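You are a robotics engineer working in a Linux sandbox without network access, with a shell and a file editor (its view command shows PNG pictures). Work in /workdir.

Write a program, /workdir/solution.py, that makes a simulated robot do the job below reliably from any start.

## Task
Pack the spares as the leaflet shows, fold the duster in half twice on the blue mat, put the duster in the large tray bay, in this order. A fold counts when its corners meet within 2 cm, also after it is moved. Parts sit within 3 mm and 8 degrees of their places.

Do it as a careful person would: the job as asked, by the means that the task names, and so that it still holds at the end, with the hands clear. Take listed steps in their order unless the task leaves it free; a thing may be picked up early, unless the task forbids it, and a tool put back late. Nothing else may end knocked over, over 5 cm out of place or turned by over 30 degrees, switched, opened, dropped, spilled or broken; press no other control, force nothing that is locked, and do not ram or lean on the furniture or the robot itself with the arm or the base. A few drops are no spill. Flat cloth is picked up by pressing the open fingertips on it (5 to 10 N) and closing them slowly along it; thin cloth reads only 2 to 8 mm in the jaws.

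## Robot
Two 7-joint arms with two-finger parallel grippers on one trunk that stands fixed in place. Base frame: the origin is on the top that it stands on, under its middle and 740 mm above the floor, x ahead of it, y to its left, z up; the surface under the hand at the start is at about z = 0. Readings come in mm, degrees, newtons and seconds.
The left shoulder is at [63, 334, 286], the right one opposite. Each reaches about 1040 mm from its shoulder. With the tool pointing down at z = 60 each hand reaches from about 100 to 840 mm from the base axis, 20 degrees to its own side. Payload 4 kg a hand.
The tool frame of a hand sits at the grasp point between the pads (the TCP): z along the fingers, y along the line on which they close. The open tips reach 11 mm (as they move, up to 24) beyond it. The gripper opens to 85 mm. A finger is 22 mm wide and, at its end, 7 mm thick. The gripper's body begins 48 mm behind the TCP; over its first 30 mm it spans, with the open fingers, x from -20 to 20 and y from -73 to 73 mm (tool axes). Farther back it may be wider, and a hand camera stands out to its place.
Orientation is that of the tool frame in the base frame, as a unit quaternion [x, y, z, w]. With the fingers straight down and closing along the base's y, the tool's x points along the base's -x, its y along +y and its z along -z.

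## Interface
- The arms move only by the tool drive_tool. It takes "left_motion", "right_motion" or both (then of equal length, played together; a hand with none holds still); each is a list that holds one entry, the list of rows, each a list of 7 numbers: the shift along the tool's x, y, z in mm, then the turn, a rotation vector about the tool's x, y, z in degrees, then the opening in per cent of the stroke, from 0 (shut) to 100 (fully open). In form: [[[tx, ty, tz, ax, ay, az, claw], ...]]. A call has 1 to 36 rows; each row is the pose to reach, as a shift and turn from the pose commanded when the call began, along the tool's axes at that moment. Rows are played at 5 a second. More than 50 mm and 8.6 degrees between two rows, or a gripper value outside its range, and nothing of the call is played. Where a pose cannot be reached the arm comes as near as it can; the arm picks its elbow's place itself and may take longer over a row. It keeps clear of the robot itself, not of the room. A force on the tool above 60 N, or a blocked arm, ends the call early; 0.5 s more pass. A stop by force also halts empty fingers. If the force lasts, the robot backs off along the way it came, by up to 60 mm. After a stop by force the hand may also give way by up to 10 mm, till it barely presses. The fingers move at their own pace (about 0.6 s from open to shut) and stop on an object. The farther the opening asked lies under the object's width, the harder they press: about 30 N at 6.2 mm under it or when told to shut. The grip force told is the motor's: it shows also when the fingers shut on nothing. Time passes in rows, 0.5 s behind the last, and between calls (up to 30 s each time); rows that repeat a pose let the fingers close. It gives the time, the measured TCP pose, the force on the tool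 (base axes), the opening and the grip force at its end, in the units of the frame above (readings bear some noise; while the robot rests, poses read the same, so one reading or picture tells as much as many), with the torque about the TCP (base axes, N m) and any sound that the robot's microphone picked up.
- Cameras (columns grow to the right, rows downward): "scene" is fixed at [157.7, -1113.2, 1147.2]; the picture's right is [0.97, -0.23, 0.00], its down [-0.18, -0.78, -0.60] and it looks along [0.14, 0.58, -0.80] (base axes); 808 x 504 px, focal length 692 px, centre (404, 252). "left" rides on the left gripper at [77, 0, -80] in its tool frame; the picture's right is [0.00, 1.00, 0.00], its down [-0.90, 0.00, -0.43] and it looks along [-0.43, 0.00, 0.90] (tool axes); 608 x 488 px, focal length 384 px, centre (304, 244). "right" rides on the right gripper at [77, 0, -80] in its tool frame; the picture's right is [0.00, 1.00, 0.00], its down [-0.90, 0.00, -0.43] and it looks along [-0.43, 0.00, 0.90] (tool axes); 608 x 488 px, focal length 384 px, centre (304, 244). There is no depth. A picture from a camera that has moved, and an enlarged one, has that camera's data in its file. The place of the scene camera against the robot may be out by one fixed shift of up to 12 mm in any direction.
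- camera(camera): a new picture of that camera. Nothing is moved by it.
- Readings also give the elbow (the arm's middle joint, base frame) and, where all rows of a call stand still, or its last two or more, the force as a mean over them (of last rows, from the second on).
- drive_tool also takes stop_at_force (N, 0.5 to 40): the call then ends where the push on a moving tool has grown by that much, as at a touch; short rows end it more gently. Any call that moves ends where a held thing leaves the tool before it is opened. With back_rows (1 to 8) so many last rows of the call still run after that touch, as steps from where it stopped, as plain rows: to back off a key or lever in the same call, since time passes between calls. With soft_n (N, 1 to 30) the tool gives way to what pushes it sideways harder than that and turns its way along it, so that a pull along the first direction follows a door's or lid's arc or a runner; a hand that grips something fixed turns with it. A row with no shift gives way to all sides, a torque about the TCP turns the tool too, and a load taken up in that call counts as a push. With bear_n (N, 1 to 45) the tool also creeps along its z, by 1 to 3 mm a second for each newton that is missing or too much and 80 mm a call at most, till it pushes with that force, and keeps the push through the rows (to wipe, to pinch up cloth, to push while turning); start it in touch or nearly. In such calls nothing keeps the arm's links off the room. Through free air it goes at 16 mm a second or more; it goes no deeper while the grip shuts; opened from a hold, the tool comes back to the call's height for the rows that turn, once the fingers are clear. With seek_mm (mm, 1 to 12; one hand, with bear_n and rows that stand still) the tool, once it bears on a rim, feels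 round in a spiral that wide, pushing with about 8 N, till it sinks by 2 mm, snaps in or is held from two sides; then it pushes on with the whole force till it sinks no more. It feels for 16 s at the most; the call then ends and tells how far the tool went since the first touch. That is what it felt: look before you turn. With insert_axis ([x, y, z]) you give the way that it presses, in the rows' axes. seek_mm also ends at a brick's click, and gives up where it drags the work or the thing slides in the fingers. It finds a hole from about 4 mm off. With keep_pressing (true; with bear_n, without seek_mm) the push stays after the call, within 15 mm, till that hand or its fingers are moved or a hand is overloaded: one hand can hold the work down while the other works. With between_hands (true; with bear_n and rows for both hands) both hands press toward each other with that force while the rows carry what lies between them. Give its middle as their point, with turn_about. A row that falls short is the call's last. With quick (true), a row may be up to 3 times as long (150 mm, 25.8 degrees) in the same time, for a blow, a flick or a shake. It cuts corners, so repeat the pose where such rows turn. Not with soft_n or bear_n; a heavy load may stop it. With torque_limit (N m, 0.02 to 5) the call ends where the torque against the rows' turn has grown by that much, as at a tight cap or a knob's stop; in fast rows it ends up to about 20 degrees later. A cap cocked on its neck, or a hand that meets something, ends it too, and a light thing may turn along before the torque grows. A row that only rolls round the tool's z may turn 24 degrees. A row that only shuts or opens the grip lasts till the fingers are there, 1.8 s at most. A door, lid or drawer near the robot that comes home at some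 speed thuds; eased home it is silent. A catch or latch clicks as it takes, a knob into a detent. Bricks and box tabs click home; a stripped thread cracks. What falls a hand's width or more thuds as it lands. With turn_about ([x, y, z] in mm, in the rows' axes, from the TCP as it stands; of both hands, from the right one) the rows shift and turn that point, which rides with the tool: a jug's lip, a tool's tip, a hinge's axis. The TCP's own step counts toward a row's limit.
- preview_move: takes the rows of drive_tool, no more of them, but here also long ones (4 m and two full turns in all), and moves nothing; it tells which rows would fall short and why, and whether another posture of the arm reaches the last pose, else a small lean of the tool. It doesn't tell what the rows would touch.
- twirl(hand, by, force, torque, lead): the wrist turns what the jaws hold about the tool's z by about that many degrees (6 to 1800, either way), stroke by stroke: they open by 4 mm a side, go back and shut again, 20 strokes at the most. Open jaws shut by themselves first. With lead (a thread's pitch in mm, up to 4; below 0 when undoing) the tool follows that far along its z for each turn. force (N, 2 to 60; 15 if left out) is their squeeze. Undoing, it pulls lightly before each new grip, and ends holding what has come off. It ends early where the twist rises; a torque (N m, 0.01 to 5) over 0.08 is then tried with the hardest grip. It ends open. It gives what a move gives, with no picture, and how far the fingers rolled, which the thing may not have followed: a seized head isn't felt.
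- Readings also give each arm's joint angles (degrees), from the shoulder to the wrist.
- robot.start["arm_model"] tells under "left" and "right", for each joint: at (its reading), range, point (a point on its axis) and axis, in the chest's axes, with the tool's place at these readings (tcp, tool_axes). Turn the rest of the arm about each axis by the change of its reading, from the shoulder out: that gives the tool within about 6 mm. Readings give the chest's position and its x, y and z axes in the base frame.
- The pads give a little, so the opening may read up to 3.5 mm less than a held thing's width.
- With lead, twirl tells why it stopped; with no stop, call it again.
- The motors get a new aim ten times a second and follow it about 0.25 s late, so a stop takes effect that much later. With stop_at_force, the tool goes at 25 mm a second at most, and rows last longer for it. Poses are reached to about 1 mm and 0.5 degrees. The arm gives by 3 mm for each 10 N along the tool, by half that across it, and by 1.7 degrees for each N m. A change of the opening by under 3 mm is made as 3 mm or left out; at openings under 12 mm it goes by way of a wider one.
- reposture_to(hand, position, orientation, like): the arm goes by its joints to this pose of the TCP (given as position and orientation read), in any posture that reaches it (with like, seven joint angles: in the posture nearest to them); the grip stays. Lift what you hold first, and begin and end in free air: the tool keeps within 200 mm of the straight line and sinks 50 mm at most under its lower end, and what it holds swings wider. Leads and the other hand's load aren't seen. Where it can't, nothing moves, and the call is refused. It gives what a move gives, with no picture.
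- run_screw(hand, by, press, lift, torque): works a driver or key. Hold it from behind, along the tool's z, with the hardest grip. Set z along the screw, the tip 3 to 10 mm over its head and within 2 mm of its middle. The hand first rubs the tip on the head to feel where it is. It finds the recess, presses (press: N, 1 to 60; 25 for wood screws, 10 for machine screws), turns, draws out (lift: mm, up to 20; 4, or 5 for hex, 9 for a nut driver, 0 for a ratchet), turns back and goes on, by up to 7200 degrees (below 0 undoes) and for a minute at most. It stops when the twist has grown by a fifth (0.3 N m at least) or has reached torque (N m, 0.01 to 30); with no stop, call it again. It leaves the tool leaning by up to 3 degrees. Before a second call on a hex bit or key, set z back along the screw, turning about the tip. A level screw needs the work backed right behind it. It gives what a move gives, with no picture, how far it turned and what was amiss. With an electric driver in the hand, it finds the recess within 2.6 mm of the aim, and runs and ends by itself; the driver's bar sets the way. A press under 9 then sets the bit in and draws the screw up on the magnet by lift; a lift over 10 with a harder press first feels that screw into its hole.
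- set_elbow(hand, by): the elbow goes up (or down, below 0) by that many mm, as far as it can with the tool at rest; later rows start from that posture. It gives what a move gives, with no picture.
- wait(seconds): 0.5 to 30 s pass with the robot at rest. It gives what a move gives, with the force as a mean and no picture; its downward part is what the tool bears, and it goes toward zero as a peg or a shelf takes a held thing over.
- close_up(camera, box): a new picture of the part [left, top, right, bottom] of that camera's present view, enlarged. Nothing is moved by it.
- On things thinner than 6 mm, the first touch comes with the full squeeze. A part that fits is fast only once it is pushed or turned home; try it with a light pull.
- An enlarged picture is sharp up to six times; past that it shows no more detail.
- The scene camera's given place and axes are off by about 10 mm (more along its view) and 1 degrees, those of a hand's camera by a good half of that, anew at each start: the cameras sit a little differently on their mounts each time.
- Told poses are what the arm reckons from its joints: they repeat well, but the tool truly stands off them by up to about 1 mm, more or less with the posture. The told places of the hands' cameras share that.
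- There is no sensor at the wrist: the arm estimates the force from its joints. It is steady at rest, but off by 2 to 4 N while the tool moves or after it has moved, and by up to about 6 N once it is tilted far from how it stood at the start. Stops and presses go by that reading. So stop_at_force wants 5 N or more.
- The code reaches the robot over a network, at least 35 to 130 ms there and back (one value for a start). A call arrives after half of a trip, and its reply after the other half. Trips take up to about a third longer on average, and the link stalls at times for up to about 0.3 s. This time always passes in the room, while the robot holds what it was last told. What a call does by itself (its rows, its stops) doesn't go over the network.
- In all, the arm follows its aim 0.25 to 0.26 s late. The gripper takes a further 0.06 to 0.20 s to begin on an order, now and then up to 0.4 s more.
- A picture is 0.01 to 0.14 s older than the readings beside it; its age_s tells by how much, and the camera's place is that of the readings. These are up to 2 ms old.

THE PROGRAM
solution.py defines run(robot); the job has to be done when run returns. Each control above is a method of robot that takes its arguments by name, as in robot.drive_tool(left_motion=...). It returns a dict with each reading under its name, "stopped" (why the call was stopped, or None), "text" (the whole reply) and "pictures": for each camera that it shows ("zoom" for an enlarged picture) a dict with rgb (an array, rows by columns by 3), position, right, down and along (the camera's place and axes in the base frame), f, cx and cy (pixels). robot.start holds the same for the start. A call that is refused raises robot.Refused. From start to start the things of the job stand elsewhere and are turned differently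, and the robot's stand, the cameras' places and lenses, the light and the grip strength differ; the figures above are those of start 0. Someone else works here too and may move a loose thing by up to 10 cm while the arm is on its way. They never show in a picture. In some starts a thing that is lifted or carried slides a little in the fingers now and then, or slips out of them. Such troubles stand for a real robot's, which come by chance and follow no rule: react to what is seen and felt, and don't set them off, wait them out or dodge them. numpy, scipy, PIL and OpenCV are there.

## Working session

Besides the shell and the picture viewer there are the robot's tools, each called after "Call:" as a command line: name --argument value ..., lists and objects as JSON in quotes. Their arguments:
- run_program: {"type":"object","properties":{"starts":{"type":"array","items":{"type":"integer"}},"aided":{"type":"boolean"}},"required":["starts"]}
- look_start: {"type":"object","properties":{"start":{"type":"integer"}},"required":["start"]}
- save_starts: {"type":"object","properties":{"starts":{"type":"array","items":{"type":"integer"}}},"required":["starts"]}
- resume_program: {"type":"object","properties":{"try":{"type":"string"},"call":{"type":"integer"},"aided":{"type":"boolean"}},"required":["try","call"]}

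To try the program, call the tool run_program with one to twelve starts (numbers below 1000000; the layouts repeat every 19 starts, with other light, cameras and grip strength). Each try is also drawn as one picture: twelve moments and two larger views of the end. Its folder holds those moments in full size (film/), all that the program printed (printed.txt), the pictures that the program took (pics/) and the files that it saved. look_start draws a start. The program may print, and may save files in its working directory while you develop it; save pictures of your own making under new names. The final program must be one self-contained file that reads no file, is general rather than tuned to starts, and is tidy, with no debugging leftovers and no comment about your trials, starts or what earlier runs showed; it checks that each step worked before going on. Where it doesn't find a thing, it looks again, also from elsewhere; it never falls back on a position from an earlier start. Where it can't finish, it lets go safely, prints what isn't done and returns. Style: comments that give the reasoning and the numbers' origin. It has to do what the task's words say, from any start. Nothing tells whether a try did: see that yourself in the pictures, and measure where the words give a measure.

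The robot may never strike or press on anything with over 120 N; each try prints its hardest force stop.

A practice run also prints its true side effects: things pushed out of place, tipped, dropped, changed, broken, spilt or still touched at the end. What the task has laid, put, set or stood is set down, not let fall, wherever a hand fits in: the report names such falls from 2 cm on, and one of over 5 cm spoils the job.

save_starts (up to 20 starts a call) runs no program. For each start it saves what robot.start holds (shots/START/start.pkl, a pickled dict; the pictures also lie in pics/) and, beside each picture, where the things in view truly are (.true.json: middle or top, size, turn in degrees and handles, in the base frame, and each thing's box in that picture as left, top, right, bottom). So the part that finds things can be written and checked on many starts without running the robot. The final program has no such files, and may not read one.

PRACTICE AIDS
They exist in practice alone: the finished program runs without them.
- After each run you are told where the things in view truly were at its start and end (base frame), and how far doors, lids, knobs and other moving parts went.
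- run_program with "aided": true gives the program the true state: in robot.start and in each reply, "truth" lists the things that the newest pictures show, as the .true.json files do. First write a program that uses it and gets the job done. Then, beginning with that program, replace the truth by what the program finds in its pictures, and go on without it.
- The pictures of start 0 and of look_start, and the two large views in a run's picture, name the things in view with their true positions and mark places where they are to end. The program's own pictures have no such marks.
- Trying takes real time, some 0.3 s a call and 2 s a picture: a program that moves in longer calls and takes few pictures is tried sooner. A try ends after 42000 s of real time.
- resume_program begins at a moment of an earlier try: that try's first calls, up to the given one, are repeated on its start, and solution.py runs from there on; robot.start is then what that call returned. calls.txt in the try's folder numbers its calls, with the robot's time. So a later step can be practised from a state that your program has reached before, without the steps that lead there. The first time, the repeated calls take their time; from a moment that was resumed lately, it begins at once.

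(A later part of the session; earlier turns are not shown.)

Call:
run_program --starts '[135,136,139,140,122,92,117,143,144,145,146,147]' --aided true

```text
start 135: the program ran to its end; ended at 496 s after 350 calls; force stops 0; side effects: none; picture: runs/204_start135/film.png
truly, at the start (base frame, mm): spares tray middle [389.0, -438.0, 12.0], turned -45.0 degrees; red wire nozzle middle [576.0, -645.0, 23.0], turned -29.0 degrees; yellow wire nozzle middle [417.0, -675.0, 23.0], turned -8.0 degrees; green wire nozzle middle [534.0, -682.0, 23.0], turned -29.0 degrees; spare sensor middle [574.0, -487.0, 23.0], turned -34.0 degrees; oil dropper middle [662.0, -529.0, 37.0], turned -29.0 degrees; grease pot middle [477.0, -666.0, 16.0], turned -54.0 degrees; test wire spool middle [530.0, -533.0, 17.0], turned -51.0 degrees; fuse pack middle [506.0, -614.0, 16.0], turned -10.0 degrees; duster middle [184.0, -192.0, 23.0], its own corners [[86.0, -217.0, 16.0], [173.0, -241.0, 5.0], [193.0, -240.0, 18.0], [220.0, -118.0, 4.0]], 24% lying open; blue mat top [159.0, -201.0, 3.0], turned -45.0 degrees; large tray bay top [344.0, -483.0, 4.0], turned -45.0 degrees; leaflet middle [563.0, -163.0, 133.0], turned -52.0 degrees
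truly, at the end (base frame, mm): spares tray middle [384.0, -441.0, 12.0], turned -48.0 degrees; red wire nozzle middle [576.0, -645.0, 23.0], turned -29.0 degrees; yellow wire nozzle middle [370.0, -453.0, 27.0], turned 31.0 degrees; green wire nozzle middle [451.0, -417.0, 27.0], turned -29.0 degrees; spare sensor middle [487.0, -457.0, 27.0], turned 166.0 degrees; oil dropper middle [426.0, -293.0, 41.0], turned -33.0 degrees; grease pot middle [463.0, -334.0, 20.0], turned -48.0 degrees; test wire spool middle [499.0, -373.0, 21.0], turned -54.0 degrees; fuse pack middle [535.0, -415.0, 20.0], turned 132.0 degrees; duster middle [184.0, -192.0, 23.0], its own corners [[86.0, -217.0, 16.0], [173.0, -241.0, 5.0], [193.0, -240.0, 18.0], [220.0, -118.0, 4.0]], 24% lying open; blue mat top [159.0, -201.0, 3.0], turned -45.0 degrees; large tray bay top [337.0, -483.0, 4.0], turned -48.0 degrees; leaflet middle [563.0, -163.0, 133.0], turned -52.0 degrees
Not done: the spares are not packed, and the duster is not folded or put away (practice limit).

start 136: the program ran to its end; ended at 281 s after 227 calls; force stops 0; side effects: none; picture: runs/204_start136/film.png
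truly, at the start (base frame, mm): spares tray middle [389.0, -438.0, 12.0], turned -45.0 degrees; red wire nozzle middle [581.0, -627.0, 23.0], turned -62.0 degrees; yellow wire nozzle middle [387.0, -651.0, 23.0], turned -61.0 degrees; green wire nozzle middle [572.0, -583.0, 23.0], turned -32.0 degrees; spare sensor middle [640.0, -463.0, 23.0], turned -20.0 degrees; oil dropper middle [648.0, -558.0, 37.0], turned -32.0 degrees; grease pot middle [454.0, -704.0, 16.0], turned -15.0 degrees; test wire spool middle [543.0, -535.0, 17.0], turned -78.0 degrees; fuse pack middle [472.0, -638.0, 16.0], turned -56.0 degrees; duster middle [184.0, -192.0, 23.0], its own corners [[86.0, -217.0, 16.0], [173.0, -241.0, 5.0], [193.0, -240.0, 18.0], [220.0, -118.0, 4.0]], 24% lying open; blue mat top [159.0, -201.0, 3.0], turned -45.0 degrees; large tray bay top [344.0, -483.0, 4.0], turned -45.0 degrees; leaflet middle [614.0, -139.0, 133.0], turned -54.0 degrees
truly, at the end (base frame, mm): spares tray middle [388.0, -437.0, 12.0], turned -45.0 degrees; red wire nozzle middle [376.0, -333.0, 27.0], turned -62.0 degrees; yellow wire nozzle middle [414.0, -371.0, 27.0], turned -60.0 degrees; green wire nozzle middle [453.0, -409.0, 27.0], turned -32.0 degrees; spare sensor middle [491.0, -448.0, 27.0], turned -21.0 degrees; oil dropper middle [421.0, -287.0, 41.0], turned -32.0 degrees; grease pot middle [459.0, -325.0, 20.0], turned 135.0 degrees; test wire spool middle [498.0, -363.0, 21.0], turned -77.0 degrees; fuse pack middle [537.0, -401.0, 20.0], turned -44.0 degrees; duster middle [184.0, -192.0, 23.0], its own corners [[86.0, -217.0, 16.0], [173.0, -241.0, 5.0], [193.0, -240.0, 18.0], [220.0, -118.0, 4.0]], 24% lying open; blue mat top [159.0, -201.0, 3.0], turned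 -45.0 degrees; large tray bay top [343.0, -482.0, 4.0], turned -45.0 degrees
Done: the spares are packed, and the folded duster lies in the bay.

start 139: the program ran to its end; ended at 395 s after 318 calls; force stops 0; side effects: none; picture: runs/204_start139/film.png
truly, at the start (base frame, mm): spares tray middle [389.0, -438.0, 12.0], turned -45.0 degrees; red wire nozzle middle [615.0, -475.0, 23.0], turned -31.0 degrees; yellow wire nozzle middle [413.0, -666.0, 23.0], turned -77.0 degrees; green wire nozzle middle [561.0, -465.0, 23.0], turned -75.0 degrees; spare sensor middle [615.0, -416.0, 23.0], turned -34.0 degrees; oil dropper middle [577.0, -654.0, 37.0], turned -20.0 degrees; grease pot middle [475.0, -702.0, 16.0], turned -46.0 degrees; test wire spool middle [552.0, -526.0, 17.0], turned -35.0 degrees; fuse pack middle [452.0, -638.0, 16.0], turned -69.0 degrees; duster middle [184.0, -192.0, 23.0], its own corners [[86.0, -217.0, 16.0], [173.0, -241.0, 5.0], [193.0, -240.0, 18.0], [220.0, -118.0, 4.0]], 24% lying open; blue mat top [159.0, -202.0, 3.0], turned -45.0 degrees; large tray bay top [344.0, -483.0, 4.0], turned -45.0 degrees; leaflet middle [606.0, -135.0, 133.0], turned -55.0 degrees
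truly, at the end (base frame, mm): spares tray middle [387.0, -441.0, 12.0], turned -45.0 degrees; red wire nozzle middle [376.0, -336.0, 27.0], turned 169.0 degrees; yellow wire nozzle middle [414.0, -374.0, 27.0], turned -77.0 degrees; green wire nozzle middle [454.0, -413.0, 27.0], turned -77.0 degrees; spare sensor middle [492.0, -451.0, 27.0], turned -34.0 degrees; oil dropper middle [421.0, -292.0, 41.0], turned -15.0 degrees; grease pot middle [460.0, -329.0, 20.0], turned -39.0 degrees; test wire spool middle [498.0, -367.0, 21.0], turned -34.0 degrees; fuse pack middle [537.0, -405.0, 20.0], turned -45.0 degrees; duster middle [184.0, -192.0, 23.0], its own corners [[86.0, -217.0, 16.0], [173.0, -241.0, 5.0], [193.0, -240.0, 18.0], [220.0, -118.0, 4.0]], 24% lying open; blue mat top [159.0, -202.0, 3.0], turned -45.0 degrees; large tray bay top [343.0, -485.0, 4.0], turned -45.0 degrees
Done: the spares are packed, and the folded duster lies in the bay.

start 140: the program ran to its end; ended at 519 s after 398 calls; force stops 0; side effects: none; picture: runs/204_start140/film.png
truly, at the start (base frame, mm): spares tray middle [354.0, -403.0, 12.0], turned -45.0 degrees; red wire nozzle middle [575.0, -561.0, 23.0], turned -18.0 degrees; yellow wire nozzle middle [359.0, -650.0, 23.0], turned -48.0 degrees; green wire nozzle middle [539.0, -516.0, 23.0], turned -22.0 degrees; spare sensor middle [571.0, -323.0, 23.0], turned -23.0 degrees; oil dropper middle [484.0, -583.0, 37.0], turned -52.0 degrees; grease pot middle [453.0, -638.0, 16.0], turned -64.0 degrees; test wire spool middle [504.0, -468.0, 17.0], turned -46.0 degrees; fuse pack middle [433.0, -551.0, 16.0], turned -58.0 degrees; duster middle [148.0, -157.0, 23.0], its own corners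 [[51.0, -182.0, 16.0], [137.0, -205.0, 5.0], [158.0, -205.0, 18.0], [185.0, -83.0, 4.0]], 24% lying open; blue mat top [124.0, -166.0, 3.0], turned -45.0 degrees; large tray bay top [309.0, -448.0, 4.0], turned -45.0 degrees; leaflet middle [614.0, -134.0, 133.0], turned -49.0 degrees
truly, at the end (base frame, mm): spares tray middle [354.0, -403.0, 12.0], turned -45.0 degrees; red wire nozzle middle [344.0, -298.0, 27.0], turned -99.0 degrees; yellow wire nozzle middle [382.0, -337.0, 27.0], turned -78.0 degrees; green wire nozzle middle [420.0, -374.0, 27.0], turned -21.0 degrees; spare sensor middle [458.0, -414.0, 27.0], turned -23.0 degrees; oil dropper middle [388.0, -253.0, 41.0], turned -53.0 degrees; grease pot middle [428.0, -291.0, 20.0], turned 135.0 degrees; test wire spool middle [466.0, -330.0, 21.0], turned -47.0 degrees; fuse pack middle [503.0, -367.0, 20.0], turned -45.0 degrees; duster middle [148.0, -157.0, 23.0], its own corners [[51.0, -182.0, 16.0], [137.0, -205.0, 5.0], [158.0, -205.0, 18.0], [185.0, -83.0, 4.0]], 24% lying open; blue mat top [124.0, -166.0, 3.0], turned -45.0 degrees; large tray bay top [310.0, -447.0, 4.0], turned -45.0 degrees
Done: the spares are packed, and the folded duster lies in the bay.

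start 122: the program ran to its end; ended at 108 s after 64 calls; force stops 0; side effects: none; picture: runs/204_start122/film.png
truly, at the start (base frame, mm): spares tray middle [389.0, -438.0, 12.0], turned -45.0 degrees; red wire nozzle middle [523.0, -565.0, 23.0], turned -50.0 degrees; yellow wire nozzle middle [429.0, -642.0, 23.0], turned -41.0 degrees; green wire nozzle middle [533.0, -613.0, 23.0], turned -33.0 degrees; spare sensor middle [596.0, -472.0, 23.0], turned -55.0 degrees; oil dropper middle [643.0, -579.0, 37.0], turned -14.0 degrees; grease pot middle [456.0, -700.0, 16.0], turned -74.0 degrees; test wire spool middle [551.0, -527.0, 17.0], turned -66.0 degrees; fuse pack middle [458.0, -602.0, 16.0], turned -45.0 degrees; duster middle [184.0, -192.0, 23.0], its own corners [[86.0, -217.0, 16.0], [173.0, -241.0, 5.0], [193.0, -240.0, 18.0], [220.0, -118.0, 4.0]], 24% lying open; blue mat top [159.0, -201.0, 3.0], turned -45.0 degrees; large tray bay top [344.0, -483.0, 4.0], turned -45.0 degrees; leaflet middle [577.0, -136.0, 133.0], turned -48.0 degrees
truly, at the end (base frame, mm): spares tray middle [389.0, -438.0, 12.0], turned -45.0 degrees; red wire nozzle middle [523.0, -565.0, 23.0], turned -50.0 degrees; yellow wire nozzle middle [429.0, -642.0, 23.0], turned -41.0 degrees; green wire nozzle middle [533.0, -613.0, 23.0], turned -33.0 degrees; spare sensor middle [596.0, -472.0, 23.0], turned -55.0 degrees; oil dropper middle [643.0, -579.0, 37.0], turned -14.0 degrees; grease pot middle [456.0, -700.0, 16.0], turned -74.0 degrees; test wire spool middle [551.0, -527.0, 17.0], turned -66.0 degrees; fuse pack middle [458.0, -602.0, 16.0], turned -45.0 degrees; duster middle [184.0, -192.0, 23.0], its own corners [[86.0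, -217.0, 16.0], [173.0, -241.0, 5.0], [193.0, -240.0, 18.0], [220.0, -118.0, 4.0]], 24% lying open; blue mat top [159.0, -201.0, 3.0], turned -45.0 degrees; large tray bay top [344.0, -483.0, 4.0], turned -45.0 degrees; leaflet middle [577.0, -136.0, 133.0], turned -48.0 degrees
Not done: the spares are not packed, and the duster is not folded or put away (the oil dropper was not found).

start 92: the program ran to its end; ended at 575 s after 443 calls; force stops 0; side effects: none; picture: runs/204_start92/film.png
truly, at the start (base frame, mm): spares tray middle [354.0, -403.0, 12.0], turned -45.0 degrees; red wire nozzle middle [538.0, -580.0, 23.0], turned -46.0 degrees; yellow wire nozzle middle [400.0, -603.0, 23.0], turned -41.0 degrees; green wire nozzle middle [508.0, -629.0, 23.0], turned -16.0 degrees; spare sensor middle [611.0, -355.0, 23.0], turned -37.0 degrees; oil dropper middle [649.0, -448.0, 37.0], turned -8.0 degrees; grease pot middle [406.0, -674.0, 16.0], turned -32.0 degrees; test wire spool middle [490.0, -501.0, 17.0], turned -52.0 degrees; fuse pack middle [482.0, -567.0, 16.0], turned -61.0 degrees; duster middle [148.0, -157.0, 23.0], its own corners [[51.0, -182.0, 16.0], [137.0, -205.0, 5.0], [158.0, -205.0, 18.0], [185.0, -83.0, 4.0]], 24% lying open; blue mat top [124.0, -166.0, 3.0], turned -45.0 degrees; large tray bay top [309.0, -448.0, 4.0], turned -45.0 degrees; leaflet middle [603.0, -126.0, 133.0], turned -52.0 degrees
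truly, at the end (base frame, mm): spares tray middle [353.0, -405.0, 12.0], turned -45.0 degrees; red wire nozzle middle [538.0, -580.0, 23.0], turned -46.0 degrees; yellow wire nozzle middle [400.0, -603.0, 23.0], turned -41.0 degrees; green wire nozzle middle [508.0, -629.0, 23.0], turned -16.0 degrees; spare sensor middle [611.0, -355.0, 23.0], turned -37.0 degrees; oil dropper middle [387.0, -256.0, 41.0], turned -10.0 degrees; grease pot middle [426.0, -293.0, 20.0], turned -45.0 degrees; test wire spool middle [464.0, -332.0, 21.0], turned -52.0 degrees; fuse pack middle [429.0, -410.0, 28.0], turned -60.0 degrees; duster middle [148.0, -157.0, 23.0], its own corners [[51.0, -182.0, 16.0], [137.0, -205.0, 5.0], [158.0, -205.0, 18.0], [185.0, -83.0, 4.0]], 24% lying open; blue mat top [124.0, -166.0, 3.0], turned -45.0 degrees; large tray bay top [308.0, -450.0, 4.0], turned -45.0 degrees
Not done: the spares are not packed, and the duster is not folded or put away (practice limit).

start 117: the program ran to its end; ended at 272 s after 232 calls; force stops 0; side effects: none; picture: runs/204_start117/film.png
truly, at the start (base frame, mm): spares tray middle [389.0, -438.0, 12.0], turned -45.0 degrees; red wire nozzle middle [581.0, -627.0, 23.0], turned -62.0 degrees; yellow wire nozzle middle [387.0, -651.0, 23.0], turned -61.0 degrees; green wire nozzle middle [572.0, -583.0, 23.0], turned -32.0 degrees; spare sensor middle [640.0, -463.0, 23.0], turned -20.0 degrees; oil dropper middle [648.0, -558.0, 37.0], turned -32.0 degrees; grease pot middle [454.0, -704.0, 16.0], turned -15.0 degrees; test wire spool middle [543.0, -535.0, 17.0], turned -78.0 degrees; fuse pack middle [472.0, -638.0, 16.0], turned -56.0 degrees; duster middle [184.0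, -192.0, 23.0], its own corners [[86.0, -217.0, 16.0], [173.0, -241.0, 5.0], [193.0, -240.0, 18.0], [220.0, -118.0, 4.0]], 24% lying open; blue mat top [159.0, -201.0, 3.0], turned -45.0 degrees; large tray bay top [344.0, -483.0, 4.0], turned -45.0 degrees; leaflet middle [614.0, -139.0, 133.0], turned -54.0 degrees
truly, at the end (base frame, mm): spares tray middle [388.0, -437.0, 12.0], turned -45.0 degrees; red wire nozzle middle [377.0, -333.0, 27.0], turned -62.0 degrees; yellow wire nozzle middle [415.0, -371.0, 27.0], turned -61.0 degrees; green wire nozzle middle [453.0, -409.0, 27.0], turned -32.0 degrees; spare sensor middle [492.0, -448.0, 27.0], turned -20.0 degrees; oil dropper middle [421.0, -287.0, 41.0], turned -32.0 degrees; grease pot middle [460.0, -325.0, 20.0], turned -44.0 degrees; test wire spool middle [498.0, -363.0, 21.0], turned -78.0 degrees; fuse pack middle [538.0, -401.0, 20.0], turned -44.0 degrees; duster middle [184.0, -192.0, 23.0], its own corners [[86.0, -217.0, 16.0], [173.0, -241.0, 5.0], [193.0, -240.0, 18.0], [220.0, -118.0, 4.0]], 24% lying open; blue mat top [159.0, -201.0, 3.0], turned -45.0 degrees; large tray bay top [344.0, -482.0, 4.0], turned -45.0 degrees; leaflet middle [614.0, -139.0, 133.0], turned -54.0 degrees
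Done: the spares are packed, and the folded duster lies in the bay.

start 143: the program ran to its end; ended at 524 s after 395 calls; force stops 0; side effects: none; picture: runs/204_start143/film.png
truly, at the start (base frame, mm): spares tray middle [354.0, -403.0, 12.0], turned -45.0 degrees; red wire nozzle middle [553.0, -585.0, 23.0], turned -61.0 degrees; yellow wire nozzle middle [408.0, -583.0, 23.0], turned -62.0 degrees; green wire nozzle middle [376.0, -639.0, 23.0], turned -57.0 degrees; spare sensor middle [549.0, -464.0, 23.0], turned -45.0 degrees; oil dropper middle [599.0, -555.0, 37.0], turned -60.0 degrees; grease pot middle [427.0, -663.0, 16.0], turned -32.0 degrees; test wire spool middle [489.0, -510.0, 17.0], turned -55.0 degrees; fuse pack middle [451.0, -550.0, 16.0], turned -40.0 degrees; duster middle [148.0, -157.0, 23.0], its own corners [[51.0, -182.0, 16.0], [137.0, -205.0, 5.0], [158.0, -205.0, 18.0], [185.0, -83.0, 4.0]], 24% lying open; blue mat top [124.0, -166.0, 3.0], turned -45.0 degrees; large tray bay top [309.0, -448.0, 4.0], turned -45.0 degrees; leaflet middle [590.0, -187.0, 133.0], turned -44.0 degrees
truly, at the end (base frame, mm): spares tray middle [348.0, -411.0, 12.0], turned -49.0 degrees; red wire nozzle middle [343.0, -306.0, 27.0], turned 141.0 degrees; yellow wire nozzle middle [379.0, -346.0, 27.0], turned -62.0 degrees; green wire nozzle middle [415.0, -387.0, 27.0], turned -57.0 degrees; spare sensor middle [451.0, -428.0, 27.0], turned -39.0 degrees; oil dropper middle [392.0, -265.0, 41.0], turned -59.0 degrees; grease pot middle [428.0, -305.0, 20.0], turned -48.0 degrees; test wire spool middle [464.0, -345.0, 21.0], turned -8.0 degrees; fuse pack middle [500.0, -386.0, 20.0], turned -49.0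 degrees; duster middle [148.0, -157.0, 23.0], its own corners [[51.0, -182.0, 16.0], [137.0, -205.0, 5.0], [158.0, -205.0, 18.0], [185.0, -83.0, 4.0]], 24% lying open; blue mat top [124.0, -166.0, 3.0], turned -45.0 degrees; large tray bay top [300.0, -452.0, 4.0], turned -49.0 degrees; leaflet middle [590.0, -187.0, 133.0], turned -44.0 degrees
Done: the spares are packed, and the folded duster lies in the bay.

start 144: the program ran to its end; ended at 315 s after 248 calls; force stops 0; side effects: none; picture: runs/204_start144/film.png
truly, at the start (base frame, mm): spares tray middle [354.0, -403.0, 12.0], turned -45.0 degrees; red wire nozzle middle [521.0, -623.0, 23.0], turned -38.0 degrees; yellow wire nozzle middle [402.0, -568.0, 23.0], turned -74.0 degrees; green wire nozzle middle [565.0, -534.0, 23.0], turned -72.0 degrees; spare sensor middle [593.0, -405.0, 23.0], turned -43.0 degrees; oil dropper middle [672.0, -420.0, 37.0], turned -43.0 degrees; grease pot middle [377.0, -630.0, 16.0], turned -66.0 degrees; test wire spool middle [503.0, -507.0, 17.0], turned -62.0 degrees; fuse pack middle [476.0, -572.0, 16.0], turned -38.0 degrees; duster middle [148.0, -157.0, 23.0], its own corners [[51.0, -182.0, 16.0], [137.0, -205.0, 5.0], [158.0, -205.0, 18.0], [185.0, -83.0, 4.0]], 24% lying open; blue mat top [124.0, -166.0, 3.0], turned -45.0 degrees; large tray bay top [309.0, -448.0, 4.0], turned -45.0 degrees; leaflet middle [603.0, -113.0, 133.0], turned -47.0 degrees
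truly, at the end (base frame, mm): spares tray middle [354.0, -402.0, 12.0], turned -45.0 degrees; red wire nozzle middle [343.0, -299.0, 27.0], turned -38.0 degrees; yellow wire nozzle middle [381.0, -335.0, 27.0], turned -74.0 degrees; green wire nozzle middle [420.0, -374.0, 27.0], turned -72.0 degrees; spare sensor middle [457.0, -413.0, 27.0], turned -42.0 degrees; oil dropper middle [388.0, -252.0, 41.0], turned -43.0 degrees; grease pot middle [427.0, -290.0, 20.0], turned -39.0 degrees; test wire spool middle [465.0, -328.0, 21.0], turned -61.0 degrees; fuse pack middle [503.0, -366.0, 20.0], turned -45.0 degrees; duster middle [148.0, -157.0, 23.0], its own corners [[51.0, -182.0, 16.0], [137.0, -205.0, 5.0], [158.0, -205.0, 18.0], [185.0, -83.0, 4.0]], 24% lying open; blue mat top [124.0, -166.0, 3.0], turned -45.0 degrees; large tray bay top [309.0, -446.0, 4.0], turned -45.0 degrees
Done: the spares are packed, and the folded duster lies in the bay.

start 145: the program ran to its end; ended at 440 s after 357 calls; force stops 0; side effects: none; picture: runs/204_start145/film.png
truly, at the start (base frame, mm): spares tray middle [354.0, -403.0, 12.0], turned -45.0 degrees; red wire nozzle middle [525.0, -610.0, 23.0], turned -6.0 degrees; yellow wire nozzle middle [372.0, -654.0, 23.0], turned -81.0 degrees; green wire nozzle middle [570.0, -536.0, 23.0], turned -37.0 degrees; spare sensor middle [568.0, -404.0, 23.0], turned -69.0 degrees; oil dropper middle [628.0, -465.0, 37.0], turned -70.0 degrees; grease pot middle [453.0, -645.0, 16.0], turned -52.0 degrees; test wire spool middle [482.0, -499.0, 17.0], turned -47.0 degrees; fuse pack middle [417.0, -584.0, 16.0], turned -64.0 degrees; duster middle [148.0, -157.0, 23.0], its own corners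 [[51.0, -182.0, 16.0], [137.0, -205.0, 5.0], [158.0, -205.0, 18.0], [185.0, -83.0, 4.0]], 24% lying open; blue mat top [124.0, -166.0, 3.0], turned -45.0 degrees; large tray bay top [309.0, -448.0, 4.0], turned -45.0 degrees; leaflet middle [591.0, -110.0, 133.0], turned -61.0 degrees
truly, at the end (base frame, mm): spares tray middle [351.0, -403.0, 12.0], turned -45.0 degrees; red wire nozzle middle [340.0, -300.0, 27.0], turned -7.0 degrees; yellow wire nozzle middle [377.0, -338.0, 27.0], turned 79.0 degrees; green wire nozzle middle [416.0, -376.0, 27.0], turned -33.0 degrees; spare sensor middle [454.0, -414.0, 27.0], turned -70.0 degrees; oil dropper middle [385.0, -254.0, 41.0], turned -71.0 degrees; grease pot middle [423.0, -293.0, 20.0], turned -45.0 degrees; test wire spool middle [462.0, -331.0, 21.0], turned -47.0 degrees; fuse pack middle [499.0, -369.0, 20.0], turned -45.0 degrees; duster middle [148.0, -157.0, 23.0], its own corners [[51.0, -182.0, 16.0], [137.0, -205.0, 5.0], [158.0, -205.0, 18.0], [185.0, -83.0, 4.0]], 24% lying open; blue mat top [124.0, -166.0, 3.0], turned -45.0 degrees; large tray bay top [306.0, -448.0, 4.0], turned -45.0 degrees
Done: the spares are packed, and the folded duster lies in the bay.

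start 146: the program ran to its end; ended at 296 s after 256 calls; force stops 0; side effects: none; picture: runs/204_start146/film.png
truly, at the start (base frame, mm): spares tray middle [354.0, -403.0, 12.0], turned -45.0 degrees; red wire nozzle middle [559.0, -437.0, 23.0], turned -19.0 degrees; yellow wire nozzle middle [373.0, -596.0, 23.0], turned -33.0 degrees; green wire nozzle middle [507.0, -633.0, 23.0], turned -28.0 degrees; spare sensor middle [578.0, -351.0, 23.0], turned -45.0 degrees; oil dropper middle [514.0, -552.0, 37.0], turned -20.0 degrees; grease pot middle [398.0, -645.0, 16.0], turned -48.0 degrees; test wire spool middle [493.0, -475.0, 17.0], turned -36.0 degrees; fuse pack middle [449.0, -601.0, 16.0], turned -58.0 degrees; duster middle [148.0, -157.0, 23.0], its own corners [[51.0, -182.0, 16.0], [137.0, -205.0, 5.0], [158.0, -205.0, 18.0], [185.0, -83.0, 4.0]], 24% lying open; blue mat top [124.0, -166.0, 3.0], turned -45.0 degrees; large tray bay top [309.0, -448.0, 4.0], turned -45.0 degrees; leaflet middle [603.0, -146.0, 133.0], turned -39.0 degrees
truly, at the end (base frame, mm): spares tray middle [353.0, -403.0, 12.0], turned -45.0 degrees; red wire nozzle middle [341.0, -300.0, 27.0], turned -18.0 degrees; yellow wire nozzle middle [380.0, -338.0, 27.0], turned -33.0 degrees; green wire nozzle middle [418.0, -376.0, 27.0], turned -32.0 degrees; spare sensor middle [457.0, -414.0, 27.0], turned -76.0 degrees; oil dropper middle [386.0, -254.0, 41.0], turned -20.0 degrees; grease pot middle [425.0, -293.0, 20.0], turned -45.0 degrees; test wire spool middle [463.0, -331.0, 21.0], turned -34.0 degrees; fuse pack middle [502.0, -368.0, 20.0], turned -45.0 degrees; duster middle [148.0, -157.0, 23.0], its own corners [[51.0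, -182.0, 16.0], [137.0, -205.0, 5.0], [158.0, -205.0, 18.0], [185.0, -83.0, 4.0]], 24% lying open; blue mat top [124.0, -166.0, 3.0], turned -45.0 degrees; large tray bay top [308.0, -448.0, 4.0], turned -45.0 degrees; leaflet middle [603.0, -146.0, 133.0], turned -39.0 degrees
Done: the spares are packed, and the folded duster lies in the bay.

start 147: the program ran to its end; ended at 310 s after 240 calls; force stops 0; side effects: none; picture: runs/204_start147/film.png
truly, at the start (base frame, mm): spares tray middle [354.0, -403.0, 12.0], turned -45.0 degrees; red wire nozzle middle [533.0, -617.0, 23.0], turned -32.0 degrees; yellow wire nozzle middle [360.0, -636.0, 23.0], turned -33.0 degrees; green wire nozzle middle [491.0, -592.0, 23.0], turned -45.0 degrees; spare sensor middle [532.0, -480.0, 23.0], turned -50.0 degrees; oil dropper middle [661.0, -452.0, 37.0], turned -53.0 degrees; grease pot middle [431.0, -642.0, 16.0], turned -54.0 degrees; test wire spool middle [595.0, -417.0, 17.0], turned -19.0 degrees; fuse pack middle [493.0, -501.0, 16.0], turned -59.0 degrees; duster middle [148.0, -157.0, 23.0], its own corners [[51.0, -182.0, 16.0], [137.0, -205.0, 5.0], [158.0, -205.0, 18.0], [185.0, -83.0, 4.0]], 24% lying open; blue mat top [124.0, -166.0, 3.0], turned -45.0 degrees; large tray bay top [309.0, -448.0, 4.0], turned -45.0 degrees; leaflet middle [593.0, -137.0, 133.0], turned -58.0 degrees
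truly, at the end (base frame, mm): spares tray middle [351.0, -405.0, 12.0], turned -48.0 degrees; red wire nozzle middle [346.0, -301.0, 27.0], turned -32.0 degrees; yellow wire nozzle middle [382.0, -341.0, 27.0], turned -34.0 degrees; green wire nozzle middle [419.0, -380.0, 27.0], turned -45.0 degrees; spare sensor middle [454.0, -420.0, 27.0], turned -53.0 degrees; oil dropper middle [392.0, -257.0, 41.0], turned -55.0 degrees; grease pot middle [430.0, -297.0, 20.0], turned -48.0 degrees; test wire spool middle [466.0, -337.0, 21.0], turned -21.0 degrees; fuse pack middle [502.0, -378.0, 20.0], turned -47.0 degrees; duster middle [148.0, -157.0, 23.0], its own corners [[51.0, -182.0, 16.0], [137.0, -205.0, 5.0], [158.0, -205.0, 18.0], [185.0, -83.0, 4.0]], 24% lying open; blue mat top [124.0, -166.0, 3.0], turned -45.0 degrees; large tray bay top [305.0, -447.0, 4.0], turned -48.0 degrees; leaflet middle [593.0, -137.0, 133.0], turned -58.0 degrees
Done: the spares are packed, and the folded duster lies in the bay.
```

```bash
cd /workdir && ls runs | tail -15 && wc -l dev/src/*.py solution.py && tail -30 runs/204_start122/log.txt
```

```text
203_start140
203_start141
203_start142
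204_start117
204_start122
204_start135
204_start136
204_start139
204_start140
204_start143
204_start144
204_start145
204_start146
204_start147
204_start92
   118 dev/src/a_head.py
   322 dev/src/b_see.py
   188 dev/src/c_move.py
   117 dev/src/d_bench.py
   434 dev/src/e_pack.py
   172 dev/src/f_outline.py
   762 dev/src/g_fold.py
    58 dev/src/z_run.py
  2270 solution.py
  4441 total
[14] calibrated right [-2.8 -0.6 -0.5 -0.1 -0.5  0.6] 23 0.26 [ 388.7 -436.3    0. ] -45.6
[27] calibrated left [-0.2  1.9  6.4 -0.1  0.4 -0.4] 240 0.13 [ 157.6 -200.5    0. ] -45
[40] survey {'grease': [455.0, -697.0], 'green ': [532.0, -611.0], 'yellow': [430.0, -638.0], 'red no': [523.0, -562.0], 'test w': [552.0, -526.0], 'spare ': [598.0, -470.0], 'fuse p': [448.0, -584.0]}
[42]   refit oil dropper [-1.1  0.6] [-0.   0.8  0.4]
[44]   in seat oil dropper [-11.9   3.3] None 0.04
[44]   in seat oil dropper [-11.9   3.3] None 0.04
[56]   FOUND oil dropper [280.7  81.1] -0.4 axis [ 0. -1. 10.] 0.27
[56]    paper 0.75 -0.11
```

```bash
cd /workdir && cut -c1-220 runs/204_start92/log.txt | head -90
```

```text
[14] calibrated right [-3.3  3.5  1.  -0.1  0.1  0.2] 23 0.21 [ 354.2 -401.9    0. ] -44.94
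[27] calibrated left [  1.2   8.7 -11.1   0.5  -0.2  -0.3] 213 0.1 [ 123.2 -165.7    0. ] -44.88
[30] survey {'oil dr': [648.0, -449.0], 'grease': [406.0, -673.0], 'test w': [491.0, -501.0], 'fuse p': [482.0, -567.0], 'spare ': [611.0, -355.0], 'green ': [507.0, -629.0], 'yellow': [402.0, -602.0], 'red no': [538.0, 
[32]   refit oil dropper [-0.5  0.5] [0.  0.8 0.2]
[34]   oil dropper seen [0.5 0.4 0. ] None 0.87 yaw 135
[36]   oil dropper seen [-0.1  0.1  0. ] None 0.71 yaw 135
[41]   gripped 29.6 17.8
[42]   !! stopped in row 19 (right hand): the held thing left the tool; the commanded pose is now the measured one
[42]   LOST oil dropper [-97.  -0.]
[45]   refit oil dropper [ 0.1 -0.2] [-0.1  0.7  0.1]
[47]   in seat oil dropper [-12.9   4.2] None 0.07
[47]   in seat oil dropper [-12.9   4.2] None 0.07
[55]   FOUND oil dropper [-85.9   7.2] 3.01 axis [-0.  0. 10.] 0.42
[55]    paper 0.12 3.98
[59]   oil dropper seen [-0.  -0.1  0. ] None 0.58 yaw 135
[61]   oil dropper seen [0.1 0.  0. ] None 0.59 yaw 135
[66]   gripped 29.6 17.3
[72]   above [-1.   0.1 -0.2] -0.27
[73]   down oil dropper 13.2 [-0.3 -0.6  0.3]
[74]   !! stopped in row 2 (right hand): it sank and bears again, or is held from two sides; the commanded pose is now the measured one
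[74]   seek 0.6
[78]   in seat oil dropper [ 0.6 -3.5] None 0.83
[80]   refit grease pot [-0.5 -2.7] [-0.1 -0.2]
[82]   in seat oil dropper [ 1.1 -0.9] None 0.84
[84]   refit grease pot [ 0.2 -0.1] [-0.2  0.7 -0.3]
[86]   grease pot seen [-0.7 -0.6  0. ] -32.91 0.79 yaw 145
[88]   grease pot seen [-0.2  0.2  0. ] -32.59 0.83 yaw 145
[91]   gripped 36 17.6
[95]   above [ 0.4 -0.   0.3] 0.14
[96]   down grease pot 0.6 [-1.2  0.5  0.7]
[100]   in seat grease pot [0.3 1. ] -44.99 0.88
[102]   refit test wire spool [-0.1  0.3] [0.4 0.7]
[104]   test wire spool seen [-0.8  0.1  0. ] None 0.93 yaw 135
[106]   test wire spool seen [ 0.1 -0.   0. ] None 0.94 yaw 135
[111]   gripped 32.4 18.2
[116]   above [0.3 0.  0.8] 0.22
[117]   down test wire spool -1 [0.9 0.4 1.2]
[121]   in seat test wire spool [ 0.8 -0.3] None 0.82
[123]   refit spare sensor [ 0.5 -0.9] []
[125]   fuse pack seen [-0.9 -0.6  0. ] -61.8 0.78 yaw 120
[127]   fuse pack seen [-0.1 -0.2  0. ] -62.02 0.76 yaw 118
[132]   gripped 22 17.6
[135]   !! stopped in row 6 (right hand): the held thing left the tool; the commanded pose is now the measured one
[135]   LOST fuse pack [76.8 97. ]
[138]   in seat test wire spool [0.6 0.6] None 0.83
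[140]   in seat fuse pack [-2.6 -2.8] -47.52 0.28
[140]   in seat fuse pack [-2.6 -2.8] None 0.28
[148]   FOUND fuse pack [ 64.1 304.5] 16.49 axis [ -1. -10.   0.] 0.98
[148]    paper 0.11 5.36
[150]   LAY fuse pack 3 [ 62.6 291.6] 12.49 218.77 36.14 50.14
[155]   blocked 23.2
[157]   gripped 32.4 0.1
[158]   gripped 29.6 0.1
[159]   gripped 24.4 0.2
[163]   in seat test wire spool [0.6 0.7] None 0.85
[165]   in seat fuse pack [-3.  -2.8] -49.67 0.27
[165]   in seat fuse pack [-3.  -2.8] None 0.27
[173]   FOUND fuse pack [-26.3  64.3] 6.9 axis [-0. -0. 10.] 0.22
[173]    paper 0.05 6.4
[179]   FOUND fuse pack [-24.9  68.2] 3.76 axis [ 0.  0. 10.] 0.35
[179]    paper 0.05 3.33
[185]   FOUND fuse pack [73.2 54. ] 36.59 axis [ -0.   0. -10.] 0.36
[185]    paper 0.09 4.46
[193]   FOUND fuse pack [ 97.6 152.9] 32.76 axis [  0.   0. -10.] 0.33
[193]    paper 0.19 0.5
[199]   FOUND fuse pack [ 135.9 -179.6] 32.37 axis [-10.   1.  -0.] 0
[199]    paper 0 14.2
[205]   FOUND fuse pack [73.3 54.9] 36.63 axis [ -0.   0. -10.] 0.48
[205]    paper 0.22 4.2
[211]   fuse pack seen [-5.4 -0.3  0. ] -46.82 0.52 yaw 46
[213]   fuse pack seen [10.4  8.3  0. ] -50.26 0.36 yaw 43
[213]   MOVED fuse pack 104 0.36 [10.4  8.3  0. ]
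[216]   in seat test wire spool [0.4 0.7] None 0.87
[218]   in seat fuse pack [-2.7 -2.4] -48.85 0.24
[218]   in seat fuse pack [-2.7 -2.4] None 0.24
[226]   FOUND fuse pack [ 36.7 200. ] 57.86 axis [  0.  -0. -10.] 0
[226]    paper 0.02 25.72
[232]   FOUND fuse pack [ 40.5 -93. ] 29.19 axis [-0. -0. 10.] 0
[232]    paper 0.01 28.66
[238]   FOUND fuse pack [97.1 54.1] 36.56 axis [ -0.  -0. -10.] 0.36
[238]    paper 0.11 4.04
[246]   FOUND fuse pack [ 25.8 122.3] 17.28 axis [4. 3. 9.] 0.11
[246]    paper 0.18 9.46
[254]   FOUND fuse pack [ 67.4 158.8] 11 axis [ 3. 10.  0.] 0
[254]    paper 0 0
[260]   FOUND fuse pack [-25.5  69. ] 3.87 axis [-0. -0. 10.] 0.33
[260]    paper 0.05 3.6
[268]   FOUND fuse pack [ -9.7 179.8] 26.71 axis [ 9. -4. -0.] 0.36
[268]    paper 0.14 6.57
[274]   FOUND fuse pack [105.5 124.8] 33.45 axis [ -1.  -0. -10.] 0.28
```

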